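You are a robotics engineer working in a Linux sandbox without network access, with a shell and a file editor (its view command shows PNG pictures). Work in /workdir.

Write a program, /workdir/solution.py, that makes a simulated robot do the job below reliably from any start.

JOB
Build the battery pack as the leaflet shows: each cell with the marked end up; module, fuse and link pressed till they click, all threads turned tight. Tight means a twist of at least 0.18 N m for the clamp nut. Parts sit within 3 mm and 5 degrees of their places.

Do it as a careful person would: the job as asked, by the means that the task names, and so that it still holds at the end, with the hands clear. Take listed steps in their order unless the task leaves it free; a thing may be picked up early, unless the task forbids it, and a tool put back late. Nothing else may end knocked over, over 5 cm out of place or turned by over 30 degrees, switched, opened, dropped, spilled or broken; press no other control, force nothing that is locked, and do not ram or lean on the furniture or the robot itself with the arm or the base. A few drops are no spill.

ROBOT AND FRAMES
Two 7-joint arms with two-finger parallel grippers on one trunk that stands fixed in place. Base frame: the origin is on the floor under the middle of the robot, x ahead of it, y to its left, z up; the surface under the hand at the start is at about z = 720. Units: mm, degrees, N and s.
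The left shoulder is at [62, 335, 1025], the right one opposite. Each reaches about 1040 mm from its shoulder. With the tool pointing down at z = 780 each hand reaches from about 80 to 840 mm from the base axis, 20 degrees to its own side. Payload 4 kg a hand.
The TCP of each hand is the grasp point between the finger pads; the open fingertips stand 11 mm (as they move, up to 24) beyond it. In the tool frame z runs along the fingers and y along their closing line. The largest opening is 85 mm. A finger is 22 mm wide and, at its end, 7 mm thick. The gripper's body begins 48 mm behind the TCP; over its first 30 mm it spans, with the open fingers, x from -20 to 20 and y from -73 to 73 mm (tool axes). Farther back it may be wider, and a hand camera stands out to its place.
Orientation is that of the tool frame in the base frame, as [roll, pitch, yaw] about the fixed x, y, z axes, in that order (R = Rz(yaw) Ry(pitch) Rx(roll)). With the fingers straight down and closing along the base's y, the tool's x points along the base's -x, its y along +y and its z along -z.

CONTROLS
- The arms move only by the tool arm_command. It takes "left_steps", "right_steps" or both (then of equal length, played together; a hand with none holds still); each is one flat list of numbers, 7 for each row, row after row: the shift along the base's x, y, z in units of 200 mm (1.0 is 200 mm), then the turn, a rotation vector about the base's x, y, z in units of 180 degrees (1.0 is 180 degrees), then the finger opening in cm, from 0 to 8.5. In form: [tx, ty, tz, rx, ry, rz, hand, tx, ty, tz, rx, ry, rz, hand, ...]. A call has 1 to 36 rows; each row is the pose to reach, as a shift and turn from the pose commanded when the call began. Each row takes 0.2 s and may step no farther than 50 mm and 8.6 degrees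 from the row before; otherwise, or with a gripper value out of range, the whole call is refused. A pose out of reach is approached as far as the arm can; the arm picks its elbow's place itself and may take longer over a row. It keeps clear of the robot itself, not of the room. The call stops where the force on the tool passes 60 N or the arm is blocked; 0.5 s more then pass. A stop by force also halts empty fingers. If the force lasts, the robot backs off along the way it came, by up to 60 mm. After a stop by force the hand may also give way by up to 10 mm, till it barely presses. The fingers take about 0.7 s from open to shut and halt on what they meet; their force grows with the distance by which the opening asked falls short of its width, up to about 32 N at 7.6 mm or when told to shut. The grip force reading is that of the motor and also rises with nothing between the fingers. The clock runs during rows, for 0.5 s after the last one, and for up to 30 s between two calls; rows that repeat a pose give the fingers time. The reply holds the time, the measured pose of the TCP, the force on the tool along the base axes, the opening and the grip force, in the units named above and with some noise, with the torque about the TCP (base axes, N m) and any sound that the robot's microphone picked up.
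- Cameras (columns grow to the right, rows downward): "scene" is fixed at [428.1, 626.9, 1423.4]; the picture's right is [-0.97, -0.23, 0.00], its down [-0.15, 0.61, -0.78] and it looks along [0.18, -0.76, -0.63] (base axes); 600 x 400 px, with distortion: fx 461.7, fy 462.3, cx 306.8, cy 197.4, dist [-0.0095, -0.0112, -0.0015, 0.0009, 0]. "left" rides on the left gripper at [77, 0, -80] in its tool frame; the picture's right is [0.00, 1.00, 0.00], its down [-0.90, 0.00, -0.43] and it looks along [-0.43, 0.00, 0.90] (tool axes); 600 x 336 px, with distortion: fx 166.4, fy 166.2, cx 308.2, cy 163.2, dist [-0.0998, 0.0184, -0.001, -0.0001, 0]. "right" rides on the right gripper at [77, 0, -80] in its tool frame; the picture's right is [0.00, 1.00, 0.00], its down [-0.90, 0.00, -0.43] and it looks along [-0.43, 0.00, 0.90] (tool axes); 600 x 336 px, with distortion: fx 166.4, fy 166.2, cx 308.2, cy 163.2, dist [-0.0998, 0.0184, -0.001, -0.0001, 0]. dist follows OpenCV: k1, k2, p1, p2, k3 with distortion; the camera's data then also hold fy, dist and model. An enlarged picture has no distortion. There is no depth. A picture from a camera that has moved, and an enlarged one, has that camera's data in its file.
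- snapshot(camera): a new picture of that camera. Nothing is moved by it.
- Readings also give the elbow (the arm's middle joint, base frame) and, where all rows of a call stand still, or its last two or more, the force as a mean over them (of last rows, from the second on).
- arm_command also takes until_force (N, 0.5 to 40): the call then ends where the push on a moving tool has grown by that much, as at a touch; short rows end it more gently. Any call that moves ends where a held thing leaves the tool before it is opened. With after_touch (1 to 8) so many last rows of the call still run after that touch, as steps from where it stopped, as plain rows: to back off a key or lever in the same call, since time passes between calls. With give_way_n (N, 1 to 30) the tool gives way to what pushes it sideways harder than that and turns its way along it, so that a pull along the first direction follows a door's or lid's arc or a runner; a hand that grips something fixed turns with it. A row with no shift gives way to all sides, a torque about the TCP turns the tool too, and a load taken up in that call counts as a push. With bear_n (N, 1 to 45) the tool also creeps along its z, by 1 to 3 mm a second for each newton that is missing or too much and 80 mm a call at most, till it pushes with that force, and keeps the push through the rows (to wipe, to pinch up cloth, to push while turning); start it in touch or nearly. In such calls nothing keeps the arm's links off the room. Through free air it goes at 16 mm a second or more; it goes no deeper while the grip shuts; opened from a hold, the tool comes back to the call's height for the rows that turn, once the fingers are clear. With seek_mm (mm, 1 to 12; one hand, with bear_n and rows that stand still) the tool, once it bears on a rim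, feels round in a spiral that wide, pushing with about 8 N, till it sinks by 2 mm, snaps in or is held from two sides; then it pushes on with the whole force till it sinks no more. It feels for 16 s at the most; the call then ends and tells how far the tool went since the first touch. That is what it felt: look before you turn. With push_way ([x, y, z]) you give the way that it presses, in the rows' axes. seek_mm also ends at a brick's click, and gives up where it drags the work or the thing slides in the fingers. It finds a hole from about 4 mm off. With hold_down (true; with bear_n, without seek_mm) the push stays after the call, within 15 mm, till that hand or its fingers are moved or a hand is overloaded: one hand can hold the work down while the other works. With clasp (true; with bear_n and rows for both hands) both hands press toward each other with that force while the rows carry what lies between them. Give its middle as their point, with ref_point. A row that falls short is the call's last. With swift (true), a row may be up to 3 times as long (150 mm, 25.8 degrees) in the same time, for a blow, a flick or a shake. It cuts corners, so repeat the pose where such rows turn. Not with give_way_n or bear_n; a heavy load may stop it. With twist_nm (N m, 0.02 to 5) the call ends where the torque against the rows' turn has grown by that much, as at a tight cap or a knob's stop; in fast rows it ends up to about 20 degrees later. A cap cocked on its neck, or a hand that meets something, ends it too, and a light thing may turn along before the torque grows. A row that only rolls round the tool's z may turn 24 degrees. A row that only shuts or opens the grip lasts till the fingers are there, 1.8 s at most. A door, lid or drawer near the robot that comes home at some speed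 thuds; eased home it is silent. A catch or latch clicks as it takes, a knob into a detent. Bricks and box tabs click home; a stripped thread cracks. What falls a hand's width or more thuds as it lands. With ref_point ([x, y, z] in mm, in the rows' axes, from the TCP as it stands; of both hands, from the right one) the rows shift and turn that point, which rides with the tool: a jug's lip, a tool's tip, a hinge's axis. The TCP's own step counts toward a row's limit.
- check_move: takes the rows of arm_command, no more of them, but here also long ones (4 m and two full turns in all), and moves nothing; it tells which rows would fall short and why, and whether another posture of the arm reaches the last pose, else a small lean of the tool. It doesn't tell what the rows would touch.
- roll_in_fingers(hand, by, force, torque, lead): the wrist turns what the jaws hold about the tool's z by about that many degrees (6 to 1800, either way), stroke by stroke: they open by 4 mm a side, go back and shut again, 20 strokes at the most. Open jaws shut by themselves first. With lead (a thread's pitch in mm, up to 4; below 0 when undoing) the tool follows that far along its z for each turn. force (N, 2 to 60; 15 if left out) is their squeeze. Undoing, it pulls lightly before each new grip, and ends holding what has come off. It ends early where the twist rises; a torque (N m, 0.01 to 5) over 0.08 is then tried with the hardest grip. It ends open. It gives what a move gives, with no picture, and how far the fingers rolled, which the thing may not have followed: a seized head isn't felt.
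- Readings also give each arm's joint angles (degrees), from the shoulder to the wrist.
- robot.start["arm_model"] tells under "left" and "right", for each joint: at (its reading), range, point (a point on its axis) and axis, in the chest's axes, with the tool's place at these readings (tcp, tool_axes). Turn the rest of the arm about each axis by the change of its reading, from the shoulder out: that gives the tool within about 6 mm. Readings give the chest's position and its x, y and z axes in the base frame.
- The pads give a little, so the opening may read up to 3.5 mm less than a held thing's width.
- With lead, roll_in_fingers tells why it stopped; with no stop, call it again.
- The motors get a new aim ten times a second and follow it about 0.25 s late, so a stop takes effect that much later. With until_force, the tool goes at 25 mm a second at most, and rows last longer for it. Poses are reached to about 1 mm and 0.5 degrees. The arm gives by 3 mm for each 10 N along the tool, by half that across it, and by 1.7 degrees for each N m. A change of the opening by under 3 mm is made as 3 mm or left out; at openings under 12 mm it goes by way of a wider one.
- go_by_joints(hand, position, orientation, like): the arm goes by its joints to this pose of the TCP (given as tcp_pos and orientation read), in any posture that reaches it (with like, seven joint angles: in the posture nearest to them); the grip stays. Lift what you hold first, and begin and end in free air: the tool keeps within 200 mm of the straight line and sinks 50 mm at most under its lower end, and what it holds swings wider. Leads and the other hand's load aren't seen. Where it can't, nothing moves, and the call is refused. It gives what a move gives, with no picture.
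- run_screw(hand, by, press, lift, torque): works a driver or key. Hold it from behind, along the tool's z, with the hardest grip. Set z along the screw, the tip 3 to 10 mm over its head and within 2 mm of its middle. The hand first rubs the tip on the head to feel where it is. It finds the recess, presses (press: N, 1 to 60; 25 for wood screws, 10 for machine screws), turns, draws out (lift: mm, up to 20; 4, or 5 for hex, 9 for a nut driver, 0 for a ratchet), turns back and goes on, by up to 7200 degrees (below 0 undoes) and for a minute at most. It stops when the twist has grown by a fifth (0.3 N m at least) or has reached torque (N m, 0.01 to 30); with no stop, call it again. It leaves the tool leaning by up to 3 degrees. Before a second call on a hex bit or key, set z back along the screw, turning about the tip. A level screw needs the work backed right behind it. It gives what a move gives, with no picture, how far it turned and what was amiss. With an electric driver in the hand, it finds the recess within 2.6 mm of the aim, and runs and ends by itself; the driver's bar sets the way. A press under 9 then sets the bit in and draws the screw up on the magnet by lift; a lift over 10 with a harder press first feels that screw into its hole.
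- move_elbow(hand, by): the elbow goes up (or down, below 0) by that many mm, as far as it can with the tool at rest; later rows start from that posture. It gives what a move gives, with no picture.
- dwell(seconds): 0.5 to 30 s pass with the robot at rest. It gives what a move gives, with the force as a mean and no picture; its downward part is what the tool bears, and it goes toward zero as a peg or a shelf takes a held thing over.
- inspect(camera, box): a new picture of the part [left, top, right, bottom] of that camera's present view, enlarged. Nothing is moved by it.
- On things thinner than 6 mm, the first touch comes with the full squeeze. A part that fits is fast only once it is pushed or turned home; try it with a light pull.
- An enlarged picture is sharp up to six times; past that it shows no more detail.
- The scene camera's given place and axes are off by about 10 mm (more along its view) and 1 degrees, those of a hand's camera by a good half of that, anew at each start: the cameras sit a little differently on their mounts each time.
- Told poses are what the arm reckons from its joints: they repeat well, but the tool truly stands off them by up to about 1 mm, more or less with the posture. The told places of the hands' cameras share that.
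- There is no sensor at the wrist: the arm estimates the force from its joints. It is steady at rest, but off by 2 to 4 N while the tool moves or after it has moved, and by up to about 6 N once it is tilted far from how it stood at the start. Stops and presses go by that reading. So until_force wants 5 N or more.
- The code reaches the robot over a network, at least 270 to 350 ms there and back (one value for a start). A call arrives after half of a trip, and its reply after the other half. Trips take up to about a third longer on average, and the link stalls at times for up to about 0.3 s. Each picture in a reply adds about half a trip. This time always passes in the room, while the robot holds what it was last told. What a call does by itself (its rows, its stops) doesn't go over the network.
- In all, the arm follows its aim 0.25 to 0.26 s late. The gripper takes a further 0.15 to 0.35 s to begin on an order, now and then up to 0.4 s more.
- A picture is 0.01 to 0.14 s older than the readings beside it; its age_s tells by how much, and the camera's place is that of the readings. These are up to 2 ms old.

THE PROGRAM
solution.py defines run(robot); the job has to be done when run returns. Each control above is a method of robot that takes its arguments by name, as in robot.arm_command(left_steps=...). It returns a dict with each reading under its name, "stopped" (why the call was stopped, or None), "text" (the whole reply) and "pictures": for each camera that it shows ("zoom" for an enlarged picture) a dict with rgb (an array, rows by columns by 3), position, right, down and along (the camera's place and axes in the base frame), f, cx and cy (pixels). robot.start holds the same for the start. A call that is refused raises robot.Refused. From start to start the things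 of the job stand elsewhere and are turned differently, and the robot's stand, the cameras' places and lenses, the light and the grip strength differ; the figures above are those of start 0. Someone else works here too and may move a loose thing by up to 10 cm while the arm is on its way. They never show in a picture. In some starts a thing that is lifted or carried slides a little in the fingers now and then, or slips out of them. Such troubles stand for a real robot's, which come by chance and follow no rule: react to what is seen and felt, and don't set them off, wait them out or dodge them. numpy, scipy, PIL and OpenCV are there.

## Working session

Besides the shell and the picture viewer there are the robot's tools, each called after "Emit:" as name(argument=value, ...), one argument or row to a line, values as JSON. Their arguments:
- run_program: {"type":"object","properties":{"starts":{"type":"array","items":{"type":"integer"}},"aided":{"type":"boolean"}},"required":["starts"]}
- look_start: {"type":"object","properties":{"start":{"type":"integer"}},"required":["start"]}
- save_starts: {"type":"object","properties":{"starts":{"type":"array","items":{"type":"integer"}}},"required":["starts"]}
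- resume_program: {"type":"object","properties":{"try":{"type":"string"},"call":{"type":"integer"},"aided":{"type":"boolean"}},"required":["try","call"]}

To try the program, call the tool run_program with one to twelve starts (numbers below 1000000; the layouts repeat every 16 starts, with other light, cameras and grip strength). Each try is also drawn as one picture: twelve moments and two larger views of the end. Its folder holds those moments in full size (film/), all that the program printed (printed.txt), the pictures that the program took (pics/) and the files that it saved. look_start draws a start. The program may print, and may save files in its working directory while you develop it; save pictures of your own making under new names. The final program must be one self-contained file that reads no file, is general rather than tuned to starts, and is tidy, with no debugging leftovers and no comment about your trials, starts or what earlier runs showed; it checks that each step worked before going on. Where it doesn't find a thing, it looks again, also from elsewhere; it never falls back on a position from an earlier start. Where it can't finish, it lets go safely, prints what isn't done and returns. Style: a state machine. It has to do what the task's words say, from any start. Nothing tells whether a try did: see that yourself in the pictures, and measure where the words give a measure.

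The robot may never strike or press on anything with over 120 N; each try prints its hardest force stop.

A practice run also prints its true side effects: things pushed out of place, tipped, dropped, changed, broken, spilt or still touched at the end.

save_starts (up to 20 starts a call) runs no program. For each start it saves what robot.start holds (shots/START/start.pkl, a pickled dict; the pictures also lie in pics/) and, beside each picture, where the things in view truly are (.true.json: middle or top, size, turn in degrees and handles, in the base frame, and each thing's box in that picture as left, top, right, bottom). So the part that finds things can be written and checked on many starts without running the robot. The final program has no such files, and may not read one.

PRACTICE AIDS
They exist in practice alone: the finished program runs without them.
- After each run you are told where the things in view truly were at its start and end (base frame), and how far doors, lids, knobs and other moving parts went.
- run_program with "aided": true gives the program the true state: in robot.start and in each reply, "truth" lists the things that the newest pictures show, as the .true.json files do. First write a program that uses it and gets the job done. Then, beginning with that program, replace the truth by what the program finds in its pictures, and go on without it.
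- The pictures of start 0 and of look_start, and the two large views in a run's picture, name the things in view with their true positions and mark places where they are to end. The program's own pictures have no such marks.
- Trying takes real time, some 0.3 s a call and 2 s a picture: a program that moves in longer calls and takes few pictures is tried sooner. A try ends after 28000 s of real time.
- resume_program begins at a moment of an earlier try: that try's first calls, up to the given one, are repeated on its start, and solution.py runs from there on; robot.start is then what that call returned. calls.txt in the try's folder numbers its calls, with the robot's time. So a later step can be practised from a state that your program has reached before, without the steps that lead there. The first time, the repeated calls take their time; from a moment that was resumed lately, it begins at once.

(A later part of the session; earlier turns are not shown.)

```bash
cd /workdir; wc -l src/*.py; cat runs/015_start3/log.txt | cut -c1-220 | head -150
```

```text
  140 src/a_base.py
  172 src/b_parts.py
  101 src/c_view.py
  225 src/c_vision.py
   86 src/c_zbench.py
  166 src/d_hand.py
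  204 src/e_plan.py
  115 src/f_world.py
  327 src/g_build.py
 1536 total
UNFOLD #0 t0
  #1 t2 l go_by_joints{'position': [480, 330, 1040]} p[ 480.3  330.9 1040.3] w85.0 F[-1.7 -1.  -0.5] 
  #2 t5 r go_by_joints{'position': [480, -330, 1040]} p[ 480.3 -330.2 1040.1] w85.0 F[ 0.4 -1.  -0.7] 
SURVEY #2 t5
  #4 t8 r  p[ 398.9 -519.9 1019.8] w85.0 F[-0.6  0.5 -0.3] right joints allow a turn about the tool's z of: [360.0, 0.0]
  #6 t10 l  p[599.8 399.4 908.7] w85.0 F[-1.2 -0.8  0.2] left joints allow a turn about the tool's z of: [30.0, -360.0]
  #9 t14 l  p[599.5 128.5 909.3] w85.0 F[-0.6 -0.4 -0.1] left joints allow a turn about the tool's z of: [40.0, -360.0]
  #12 t16 l  p[650.1  38.4 889.9] w85.0 F[-1.1  0.1 -1.2] left joints allow a turn about the tool's z of: [50.0, -350.0]
  #15 t20 l  p[ 650.4 -114.6  879.4] w85.0 F[-1.1 -0.3  0.9] left joints allow a turn about the tool's z of: [40.0, -320.0]
  #19 t24 l  p[ 588.9 -124.6  889.7] w85.0 F[ 0.3 -0.5  0.4] left joints allow a turn about the tool's z of: [90.0, -260.0]
  #23 t27 l  p[644.  -74.4 880.2] w85.0 F[-0.5 -0.7 -0.3] left joints allow a turn about the tool's z of: [100.0, -260.0]
  #27 t31 l  p[601.  -13.5 879.9] w85.0 F[0.4 1.3 0.7] left joints allow a turn about the tool's z of: [170.0, -270.0]
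  #31 t36 l  p[543.4 -92.2 879.9] w85.0 F[0.1 0.1 0.9] left joints allow a turn about the tool's z of: [250.0, -190.0]
  label (16, array([-2.94,  2.08,  3.08,  1.46]))
  label (16, array([-6.44, -0.08,  2.  ,  1.83]))
  label (8, array([-6.56, -1.33,  2.6 ,  1.49]))
  label (8, array([-7.3 , -4.28,  3.71,  1.38]))
  label (8, array([-3.65, -7.82,  3.44,  1.57]))
  #35 t40 l  p[619.7 200.  909.4] w85.0 F[-0.1  1.   0.7] left joints allow a turn about the tool's z of: [180.0, -260.0]
  #38 t44 l  p[639.9 419.7 910.2] w85.0 F[-0.5  0.3  0.5] left joints allow a turn about the tool's z of: [200.0, -240.0]
  #41 t50 l  p[ 399.7  518.7 1020.5] w85.0 F[ 0.5 -0.2 -0.8] left joints allow a turn about the tool's z of: [0.0, -360.0]
  #43 t53 r  p[ 599.6 -399.6  909.5] w85.0 F[ 0.2 -0.1  0.1] right joints allow a turn about the tool's z of: [360.0, -30.0]
  #46 t56 r  p[ 599.6 -129.8  909.9] w85.0 F[ 1.5 -1.  -0.1] right joints allow a turn about the tool's z of: [360.0, -40.0]
  #49 t59 r  p[650.  -39.6 889.9] w85.0 F[0.1 0.9 0.5] right joints allow a turn about the tool's z of: [350.0, -50.0]
  #52 t62 r  p[ 653.4 -119.2  879.9] w85.0 F[ 0.   0.4 -0.2] right joints allow a turn about the tool's z of: [360.0, -50.0]
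  #56 t66 r  p[619.4 -72.  889.6] w85.0 F[0.3 0.9 1.5] right joints allow a turn about the tool's z of: [310.0, -100.0]
  #60 t69 r  p[ 649.1 -153.3  880.7] w85.0 F[ 0.2  0.4 -1.1] right joints allow a turn about the tool's z of: [300.0, -100.0]
  #64 t73 r  p[ 598.3 -218.4  880.4] w85.0 F[0.9 0.7 0.1] right joints allow a turn about the tool's z of: [300.0, -150.0]
  #68 t78 r  p[ 540.1 -135.5  879.5] w85.0 F[-0.2  0.1  0. ] right joints allow a turn about the tool's z of: [230.0, -250.0]
  label (16, array([ 0.98,  7.33, -0.09, -0.94]))
  label (16, array([ 6.07,  4.91, -0.14, -0.84]))
  label (8, array([ 7.23,  0.92, -0.15, -0.87]))
  label (8, array([ 6.01, -4.35, -0.64, -0.87]))
  label (13, array([ 0.08, -7.66, -0.59, -0.78]))
  #72 t82 r  p[ 619.3 -200.4  910. ] w85.0 F[ 1.   0.6 -0.3] right joints allow a turn about the tool's z of: [260.0, -180.0]
  #75 t86 r  p[ 639.1 -420.1  910.3] w85.0 F[-0.5  1.3  0.7] right joints allow a turn about the tool's z of: [240.0, -200.0]
CHOOSE #76 t86
FETCH #76 t86 cell>cell 1 (plus up) [599.13  38.35 752.12] r-15/-120:0.0 r-15/-108:0.2
  #78 t113 r  p[597.7  36.4 846.2] w27.6 F[-0.2  1.1  0.9] right joints allow a turn about the tool's z of: [240.0, -180.0]
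  fit 79_p1 fetch cell step [ 0.18 -1.44 -0.   -0.   -0.   -0.  ] [0.6  0.52] err [ 0.32 -2.09  0.12] tilt 0.0/0
  #80 t114 r  p[597.4  35.2 831.9] w27.6 F[0.3 0.9 0.1] right joints allow a turn about the tool's z of: [240.0, -180.0]
  #81 t117 r {'until_force': 8} p[597.1  35.  786.4] w27.6 F[-0.9 -0.1  1.3] right joints allow a turn about the tool's z of: [240.0, -180.0]
  #82 t119 r  p[597.3  35.  786.8] w18.5 F[-0.6 -0.1  1.7] right joints allow a turn about the tool's z of: [240.0, -180.0]
  #83 t120 r  p[597.1  34.2 846.8] w18.5 F[-0.8  0.3 -1.4] right joints allow a turn about the tool's z of: [240.0, -180.0]
INSERT #83 t120
  #85 t123 r  p[608.3 -33.5 898.6] w18.5 F[-0.1  0.7  0.4] right joints allow a turn about the tool's z of: [260.0, -160.0]
  label (5, array([ 0.35, -0.03, -0.09, -0.03]))
  fit 87_o1 check_hold cell step [ 0.16  0.11  0.08 -0.01  0.02 -0.  ] [0.29] err [ 0.38 -1.7  -0.71] tilt 0.2/1
  fit 87_o2 check_hold cell step [ 3.27  0.06 -1.53 -0.   -1.04 -0.  ] [0.73] err [1.18 0.77 1.64] tilt 0.9/1
  #88 t125 r  p[691.9 -41.9 895.6] w18.5 F[ 1.1  0.8 -1.2] right joints allow a turn about the tool's z of: [250.0, -140.0]
  #89 t127 r  p[691.8 -41.6 854.7] w18.5 F[-0.5  0.2 -0.5] right joints allow a turn about the tool's z of: [250.0, -140.0]
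  #90 t129 r {'until_force': 8} p[691.8 -41.6 821.5] w18.5 F[0.3 0.5 0.2] right joints allow a turn about the tool's z of: [250.0, -140.0]
  #91 t133 r {'until_force': 7} p[691.  -41.3 798.8] w18.5 F[ 0.1  0.3 -0.2] right joints allow a turn about the tool's z of: [260.0, -140.0]
RELEASE #91 t133
  #92 t135 r  p[691.  -41.3 798.7] w24.8 F[ 0.3  0.1 -0.4] right joints allow a turn about the tool's z of: [260.0, -140.0]
  #93 t136 r  p[690.4 -42.  857.8] w24.8 F[ 0.6  2.  -1.7] right joints allow a turn about the tool's z of: [250.0, -140.0]
CHOOSE #93 t136
FETCH #93 t136 cell>cell 3 (plus up) [515.49 189.37 752.32] l-15/75:0.0 l-15/146:0.3
  #95 t142 r  p[ 399.5 -520.3 1019.6] w24.8 F[-0.7 -0.7  0.3] right joints allow a turn about the tool's z of: [360.0, 0.0]
  #97 t146 l  p[516.3 190.8 846.7] w27.6 F[-0.6  0.9  1. ] left joints allow a turn about the tool's z of: [130.0, -320.0]
  fit 98_p2 fetch cell step [-0.27  2.27 -0.    0.    0.    0.  ] [0.8  0.69] err [ 0.22 -0.37  0.32] tilt 0.0/0
  #99 t148 l  p[515.1 194.  832.2] w27.6 F[-0.3  0.3  0.5] left joints allow a turn about the tool's z of: [130.0, -320.0]
  #100 t151 l {'until_force': 8} p[515.3 193.8 786.6] w27.6 F[-1.3  0.2  1.2] left joints allow a turn about the tool's z of: [130.0, -320.0]
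  #101 t152 l  p[515.3 193.8 786.9] w18.5 F[-1.2  0.3  1.7] left joints allow a turn about the tool's z of: [130.0, -320.0]
  #102 t154 l  p[516.  193.9 846.9] w18.5 F[-0.4 -1.  -1.5] left joints allow a turn about the tool's z of: [130.0, -320.0]
INSERT #102 t154
  #104 t158 l  p[564.1 -75.7 897.8] w18.5 F[0.4 1.4 1.4] left joints allow a turn about the tool's z of: [210.0, -200.0]
  label (8, array([-0.47, -0.09,  0.16,  0.35]))
  fit 106_o3 check_hold cell step [ 0.18  0.03  0.12 -0.    0.   -0.  ] [0.4] err [-1.19 -0.88 -0.58] tilt 0.4/1
  fit 106_o4 check_hold cell step [-1.64  0.06  4.24  0.   -0.01 -0.  ] [0.5] err [-1.84 -0.49 -5.01] tilt 0.4/1
  #107 t161 l  p[688.3 -83.8 902.8] w18.5 F[-0.4  0.8 -0.6] left joints allow a turn about the tool's z of: [180.0, -190.0]
  #108 t162 l  p[688.1 -83.7 862.6] w18.5 F[-0.1 -0.5  0.1] left joints allow a turn about the tool's z of: [190.0, -190.0]
  #109 t164 l {'until_force': 8} p[688.6 -84.3 830. ] w18.5 F[-0.5 -0.2  0.7] left joints allow a turn about the tool's z of: [190.0, -190.0]
  #110 t167 l {'until_force': 7} p[687.8 -83.  820.4] w18.5 F[-0.5  1.   1.1] left joints allow a turn about the tool's z of: [190.0, -190.0] | stopped in row 11 (left hand): the force on the tool changed by as much as w
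  #111 t171 l {'bear_n': 8, 'seek_mm': 4} p[686.9 -82.8 799. ] w18.5 F[-0.7  0.9  1.2] left joints allow a turn about the tool's z of: [190.0, -200.0] | the left tool went since the first touch: [-1.1, 0.5, -22.2] | stop
RELEASE #111 t171
  #112 t173 l  p[686.9 -82.8 798.9] w24.8 F[-0.8  0.9  1.1] left joints allow a turn about the tool's z of: [190.0, -200.0]
  #113 t174 l  p[686.7 -82.5 858.5] w24.8 F[ 0.   0.4 -0.1] left joints allow a turn about the tool's z of: [190.0, -190.0]
CHOOSE #113 t174
FETCH #113 t174 cell>cell 5 (plus up) [728.71  66.35 752.13] r-30/179:0.1 r-30/146:0.0
  #115 t180 l  p[ 399.8  519.8 1019.6] w24.8 F[-1.1 -1.   1.1] left joints allow a turn about the tool's z of: [0.0, -360.0]
  #117 t186 r  p[723.   66.4 847.3] w28.0 F[-0.8  1.1  0.1] right joints allow a turn about the tool's z of: [160.0, -240.0]
  fit 118_p3 fetch cell step [-0.78 -0.94  0.    0.   -0.   -0.  ] [0.73 0.67] err [-1.07 -0.59  0.13] tilt 0.0/0
  #119 t188 r  p[721.9  65.6 832.8] w28.0 F[-1.3  1.1  1.3] right joints allow a turn about the tool's z of: [160.0, -240.0]
  #120 t190 r {'until_force': 8} p[721.6  65.3 787.4] w28.0 F[-0.2  1.6  1.1] right joints allow a turn about the tool's z of: [170.0, -250.0]
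  #121 t192 r  p[721.6  65.3 787.3] w18.5 F[-0.2  1.7  1.4] right joints allow a turn about the tool's z of: [170.0, -250.0]
  #122 t194 r  p[721.4  65.8 847.7] w18.5 F[-0.7  1.7 -0.5] right joints allow a turn about the tool's z of: [160.0, -240.0]
INSERT #122 t194
  #124 t196 r  p[ 582.8 -123.   899.9] w18.5 F[-0.5  1.4  1.3] right joints allow a turn about the tool's z of: [160.0, -280.0]
  label (8, array([-0.31, -0.37, -0.11, -0.23]))
  fit 126_o5 check_hold cell step [-0.08  0.   -0.06  0.    0.02  0.  ] [0.25] err [-1.   -0.43 -0.36] tilt 0.1/1
  fit 126_o6 check_hold cell step [  8.96   0.13 -15.95   0.    -3.19   0.  ] [0.66] err [-1.13 -0.49 17.92] tilt 3.2/1
  #127 t200 r  p[ 680.6 -128.3  882. ] w18.5 F[-0.8  1.3  0.7] right joints allow a turn about the tool's z of: [150.0, -270.0]
  #128 t201 r  p[ 680.1 -128.5  840.4] w18.5 F[-0.2  1.6  0.5] right joints allow a turn about the tool's z of: [150.0, -280.0]
  #129 t204 r {'until_force': 8} p[ 680.6 -127.9  822.7] w18.5 F[-1.4  1.7  0.3] right joints allow a turn about the tool's z of: [150.0, -280.0] | stopped in row 7 (right hand): the force on the tool changed by as much 
PRINT Setback in insert: the cell 5 (plus up) met something over its seat
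RECOVER #129 t204
END t204 ['cell 5 (plus up)', 'cell 7 (plus up)', 'cell 2 (minus up)', 'cell 4 (minus up)', 'cell 6 (minus up)', 'cell 8 (minus up)', 'clamp', 'contact strip', 'right nut', 'left nut', 'guard module', 'fuse', 'link']
```

```bash
cd /workdir; cat src/g_build.py
```

```text
# ---------------------------------------------------------------- the state machine

CRUISE = TABLE + 118          # gripper and load cross the bench above this height
LABEL_HEIGHT = TABLE + PLATE
MOST_SETBACKS = 14

# Yaw, lean, aim in front of the label, and height of the poses from which a camera is calibrated.
LABEL_STATIONS = [(0, 10, 0, 880), (45, 25, 0, 890), (70, -10, 30, 880), (110, -35, 30, 880), (165, -25, 50, 880)]
# Position, yaw and lean of the left hand's poses for looking over the bench; the right hand mirrors them.
FRONT_STATIONS = [((600, 400, 910), 0, 0), ((600, 130, 910), 0, 0), ((650, 40, 890), 0, 10)]
BACK_STATIONS = [((620, 200, 910), 130, -15), ((640, 420, 910), 170, -15)]


class Builder:
    """Each state is a method that returns the next state; a Setback leads to the state recover."""

    def __init__(self, robot):
        self.robot = robot
        self.hands = [Hand(robot, "left"), Hand(robot, "right")]
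        self.world = World(self.hands)
        self.move = self.hand = self.held = None      # the move under way, its hand, and the part's pose in that
        self.examined = set()
        self.setbacks = 0

    def run(self):
        state = self.unfold
        while state:
            try:
                state = state()
            except (Setback, self.robot.Refused) as trouble:
                print(f"Setback in {state.__name__}: {trouble}")
                self.setbacks += 1
                state = self.recover if self.setbacks <= MOST_SETBACKS else None

    # -- helpers

    def other(self, hand):
        return self.hands[hand is self.hands[0]]

    def park(self, hand):
        goal = pointing((400, 520 * hand.side, 1020), 30 * hand.side)
        if norm(hand.aim[:3, 3] - goal[:3, 3]) > 10:
            hand.travel(goal, CRUISE)

    def call_up(self, hand, opening):
        """Parks the other hand and sets this one's opening for its next move."""
        self.park(self.other(hand))
        hand.opening = opening

    def look_from(self, hand, stations):
        views = []
        for (x, y, z), yaw, lean in stations:
            hand.travel(pointing((x, y * hand.side, z), yaw * hand.side, lean), CRUISE)
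            views.append(hand.look())
        return views

    def spot_cradle(self, views):
        area = grid(spaced(500, 820, 4), spaced(-340, 340, 4))
        turns = [frame(yaw=yaw) for yaw in spaced(-45, 45, 5)]
        found = [entry for view in views for entry in search(CRADLE, [view], area, [(LABEL_HEIGHT, turns)])]
        score, pose = max(found, key=lambda entry: entry[0], default=(0, None))
        if score < 0.3:
            raise Setback("the cradle was not seen")
        return pose

    def calibrate(self, hand, sightings):
        found = [(view, sight_label(view, self.world.cradle.pose)) for view in sightings]
        found = [(view, *sighting) for view, sighting in found if sighting]
        if len(found) < 3:
            raise Setback("the cradle's label could not be read")
        pose = fit_label([(view, marks) for view, _, marks in found], found[0][1], hand.camera)[0]
        for view in sightings:
            view.refresh()
        pose[2, 3], marks = LABEL_HEIGHT, [(view, read_marks(view, pose)) for view in sightings]
        pose, miss = fit_label(marks, pose, hand.camera)
        if miss > 0.5:
            raise Setback("the views of the label do not agree")
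        hand.label_height, self.world.cradle.pose = pose[2, 3], pose

    def sight_cradle(self, hand):
        """Measures the cradle's pose anew from where the hand is."""
        near = self.world.cradle.pose.copy()
        near[2, 3] = hand.label_height
        view = hand.look(apply(near, LABEL_CORNERS))
        sighting = sight_label(view, near)
        if not sighting:
            raise Setback("the cradle is not where it was")
        self.world.cradle.pose = fit_label([(view, sighting[1])], near, rise=0.15)[0]

    @property
    def load(self):
        """The held part's corners in the tool frame."""
        return apply(self.held, self.move.part.kind.corners)

    def check_hold(self):
        """Sees where the part sits in the fingers; it can slide and turn in the plane of the pads."""
        hand, kind = self.hand, self.move.part.kind
        tool = hand.pose
        guess = tool @ self.held
        view = hand.look(apply(guess, kind.corners * 1.5 if not kind.long else kind.corners * [2, 1.1, 2]))
        pose, share = fit_outline(kind, [view], guess, [0.15, 0.1, 0.15, 0.05, 0.15, 0.05], tool[:3, :3], reach=2)
        slid, slid_share = fit_outline(kind, [view], guess, [5, 0.1, 5, 0.05, 8, 0.05], tool[:3, :3], reach=7)
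        if slid_share > share + 0.08:
            pose, share = slid, slid_share
        self.held = inv(tool) @ pose

    def above(self, tool):
        """The pose over this one at which gripper and load clear all that is on the bench."""
        points = np.vstack([box_corners(gripper_boxes(self.hand.width)), self.load])
        return shifted(tool, UP * max(CRUISE - 6 - apply(tool, points)[:, 2].min(), 0))

    def grasp(self, hand, grip, pose):
        """Shuts the fingers on the part that stands at this pose."""
        off = step_between(np.eye(4), inv(pose @ grip.tool) @ hand.pose) * [1, 0, 1, 0, 1, 0]
        hand.set_opening(0)
        if not -4.5 < hand.width - grip.width < 3:
            raise Setback(f"the fingers shut to {hand.width:.0f} mm, not to {grip.width:.0f} mm")
        self.hand, self.held = hand, inv(grip.tool @ stepped(np.eye(4), off))

    def let_go(self, stroke):
        hand, self.held = self.hand, None
        hand.set_opening(self.move.place.grip.width + stroke)
        hand.move(hand.within_reach(shifted(hand.aim, UP * HOVER), LONGEST_REACH), 20)

    # -- states

    def unfold(self):
        for hand in self.hands:
            hand.use("go_by_joints", position=[480, 330 * hand.side, 1040], orientation=[180, 0, 180 + 40 * hand.side],
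                     like=[-15, 30, -20, 80, 10, 75, 120])
        return self.survey

    def survey(self):
        """Looks over the bench with both hands, and calibrates their cameras on the first round."""
        world, views, cradle = self.world, [], None
        for hand in self.hands:
            self.call_up(hand, 85)
            fresh = hand.label_height is None
            seen = self.look_from(hand, FRONT_STATIONS)
            if fresh:
                balance_colours(hand.camera, seen)
            world.cradle = cradle = cradle or Part(CRADLE, self.spot_cradle(seen[1:]))
            labels = []
            for yaw, lean, ahead, height in LABEL_STATIONS[::1 if fresh else 2]:
                hand.travel(hand.viewpoint(apply(cradle.pose, (-ahead, 0, 0)), yaw * hand.side, lean, height), CRUISE)
                seen.append(hand.look())
                if fresh:
                    labels.append(hand.look(apply(cradle.pose, LABEL_CORNERS * [2, 1.1, 1])))
                elif yaw == 0:
                    self.sight_cradle(hand)
            if fresh:
                self.calibrate(hand, labels)
            views += seen + self.look_from(hand, BACK_STATIONS)
        for view in views:
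            view.refresh()
        world.take_stock(views)
        self.examined.clear()
        return self.choose

    def choose(self):
        world = self.world
        seat = next((seat for seat in world.seats if not seat.filled), None)
        if not seat:
            return self.finish
        self.unseen = [part for part in world.loose if part.kind is seat.kind is not CELL and part not in self.examined]
        if self.unseen:
            return self.examine
        self.move = seat.kind is NUT and world.cradle_move() or world.next_move(seat)
        part = self.move.part
        if part.kind not in (CELL, CRADLE) and part not in self.examined:
            self.unseen = [part]
            return self.examine
        return self.draw_cradle if part is world.cradle else self.fetch

    def examine(self):
        """Looks closely at a part from two sides."""
        part = self.unseen[0]
        hand = self.hands[bool(part.pose[1, 3] < 0)]
        self.call_up(hand, 85)
        around = part.pose[:3, 3] + grid(*[[-1, 1]] * 3) * ((130, 130, 10) if part.kind.long else (42, 42, 10))
        views = []
        for yaw, lean in ((0, 15), (150, -25)):
            hand.travel(hand.viewpoint(part.pose[:3, 3], yaw * hand.side, lean, CRUISE + 30), CRUISE)
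            views.append(hand.look(around))
            self.world.bench.carve(views[-1])
        pose, score, share = fit_part(part.kind, views, part.pose, resting_play(part.kind))
        if score < 0.25 or share < 0.2:
            raise Setback(f"the {part.kind.name} is not where it was")
        part.pose = pose
        self.examined.add(part)
        return self.choose

    def fetch(self):
        """Hovers over the part, measures its place once more, and picks it up."""
        pick, part = self.move.pick, self.move.part
        hand, kind = pick.hand, part.kind
        self.call_up(hand, pick.grip.width + PICK_STROKE)
        hand.travel(shifted(pick.tool, UP * HOVER), CRUISE)
        view = hand.look(np.vstack([part.points + shift for shift in grid([-14, 14], [-14, 14], [0])]))
        pose, score, share = fit_part(kind, [view], pick.pose, [4, 4, 0.05, 0.05, 0.05, 6 if kind.period else 0.05])
        if score < 0.25 or share < 0.2:
            raise Setback(f"the {kind.name} is not where it was")
        step = step_between(pick.pose, pose)
        part.pose = pose
        if norm(step[:3]) > 5 or norm(step[3:]) > 10:
            return self.choose
        tool = pose @ pick.grip.tool
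        hand.move(shifted(tool, UP * 45))
        if hand.feel(tool) and hand.pose[2, 3] > tool[2, 3] + 1.5:
            raise Setback(f"the fingers met something beside the {kind.name}")
        self.grasp(hand, pick.grip, pose)
        hand.move(shifted(hand.aim, UP * HOVER), 15)
        return self.hand_over if self.move.meeting else self.insert if self.move.seat else self.set_down

    def hand_over(self):
        giving, taking = self.move.meeting
        giver, taker = giving.hand, taking.hand
        giver.travel(giving.pose @ inv(self.held), CRUISE, self.load)
        self.check_hold()
        cell = giver.pose @ self.held @ inv(giving.pose) @ taking.pose
        away = cell[:3, 2] * np.sign(taking.grip.tool[2, 3])
        taker.opening = taking.grip.width + 20
        taker.travel(shifted(cell @ taking.grip.tool, away * 110), CRUISE)
        taker.move(shifted(cell @ taking.grip.tool, away * 45))
        view = taker.look(apply(cell, CELL.corners * [3, 3, 1.3]))
        cell, share = fit_outline(CELL, [view], cell, [1, 1, 1, 0.3, 0.3, 0.05], cell[:3, :3], reach=5)
        if share < 0.15:
            raise Setback("the cell is not in the giving hand")
        taker.move(shifted(cell @ taking.grip.tool, away * 35))
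        if taker.feel(cell @ taking.grip.tool):
            raise Setback("the taking hand met something")
        self.grasp(taker, taking.grip, cell)
        giver.set_opening(giving.grip.width + 20)
        giver.move(shifted(giver.aim, -away * 110), 20)
        self.park(giver)
        return self.insert

    def set_down(self):
        hand, move = self.hand, self.move
        hand.travel(self.above(move.place.tool), CRUISE, self.load)
        self.check_hold()
        tool = move.place.pose @ inv(self.held)
        hand.move(shifted(tool, UP * 40), 20)
        hand.feel(shifted(tool, -UP * 1.5), force=6)
        if hand.pose[2, 3] > tool[2, 3] + 5:
            raise Setback(f"the {move.part.kind.name} came down on something")
        move.part.pose = move.place.pose
        self.let_go(PICK_STROKE)
        return self.choose

    def draw_cradle(self):
        """Takes the cradle by its fuse socket and draws it over the mat."""
        move, cradle = self.move, self.world.cradle
        hand, grip = move.pick.hand, move.pick.grip
        self.call_up(hand, grip.width + PICK_STROKE)
        hand.travel(shifted(move.pick.tool, UP * 100), CRUISE)
        self.sight_cradle(hand)
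        tool = cradle.pose @ grip.tool
        hand.move(shifted(tool, UP * 45), 20)
        if hand.feel(tool) and hand.pose[2, 3] > tool[2, 3] + 2:
            raise Setback("the fingers met something beside the socket")
        self.grasp(hand, grip, cradle.pose)
        stuck = hand.feel(shifted(hand.aim, (move.place.pose - cradle.pose)[:3, 3] * [1, 1, 0]), force=20)
        cradle.pose = hand.pose @ self.held
        self.let_go(PICK_STROKE)
        self.sight_cradle(hand)
        if stuck:
            raise Setback("the cradle ran into something")
        return self.choose

    def insert(self):
        """Measures cradle and held part from just beside the seat, and lowers the part into it."""
        hand, world, seat = self.hand, self.world, self.move.seat
        within = inv(world.cradle.pose) @ self.move.place.pose
        tool = self.above(self.move.place.pose @ inv(self.held))
        eye = apply(inv(world.cradle.pose) @ tool, hand.camera.on_tool[:3, 3])
        hand.travel(hand.within_reach(shifted(tool, world.cradle.pose[:3, 0] * min(-55 - eye[0], 0))), CRUISE, self.load)
        self.sight_cradle(hand)
        self.check_hold()
        tool = world.cradle.pose @ within @ inv(self.held)

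        def height():
            return hand.pose[2, 3] - tool[2, 3]

        hand.move(hand.within_reach(self.above(tool), LONGEST_REACH), 25)
        hand.move(shifted(tool, UP * max(seat.entry + 12, min(height(), 55))), 20)
        if not hand.feel(shifted(tool, UP * (seat.entry + 2))):
            hand.feel(shifted(tool, -UP), force=7, shift=1.5)
        if height() > seat.entry + 4:
            raise Setback(f"the {seat.name} met something over its seat")
        if height() > 2:
            hand.follow([hand.aim] * 2, bear_n=8, seek_mm=4, push_way=[0, 0, -1])
        return self.tighten if seat.kind is NUT else self.press if seat.kind in (MODULE, FUSE, LINK) else self.release

    def tighten(self):
        hand = self.hand
        for _ in range(4):
            hand.use("roll_in_fingers", by=1080, force=20, torque=0.3, lead=1.0)
            if hand.reply["stopped"]:
                break
        return self.release

    def press(self):
        hand = self.hand
        hand.follow([hand.aim] * 10, bear_n=25, push_way=[0, 0, -1])
        return self.release

    def release(self):
        seat = self.move.seat
        self.let_go(RELEASE_STROKE if seat.kind is not NUT else PICK_STROKE)
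        seat.filled = True
        self.world.loose.remove(self.move.part)
        return self.choose

    def recover(self):
        return None

    def finish(self):
        for hand in self.hands:
            self.park(hand)
        return None


def run(robot):
    Builder(robot).run()
```

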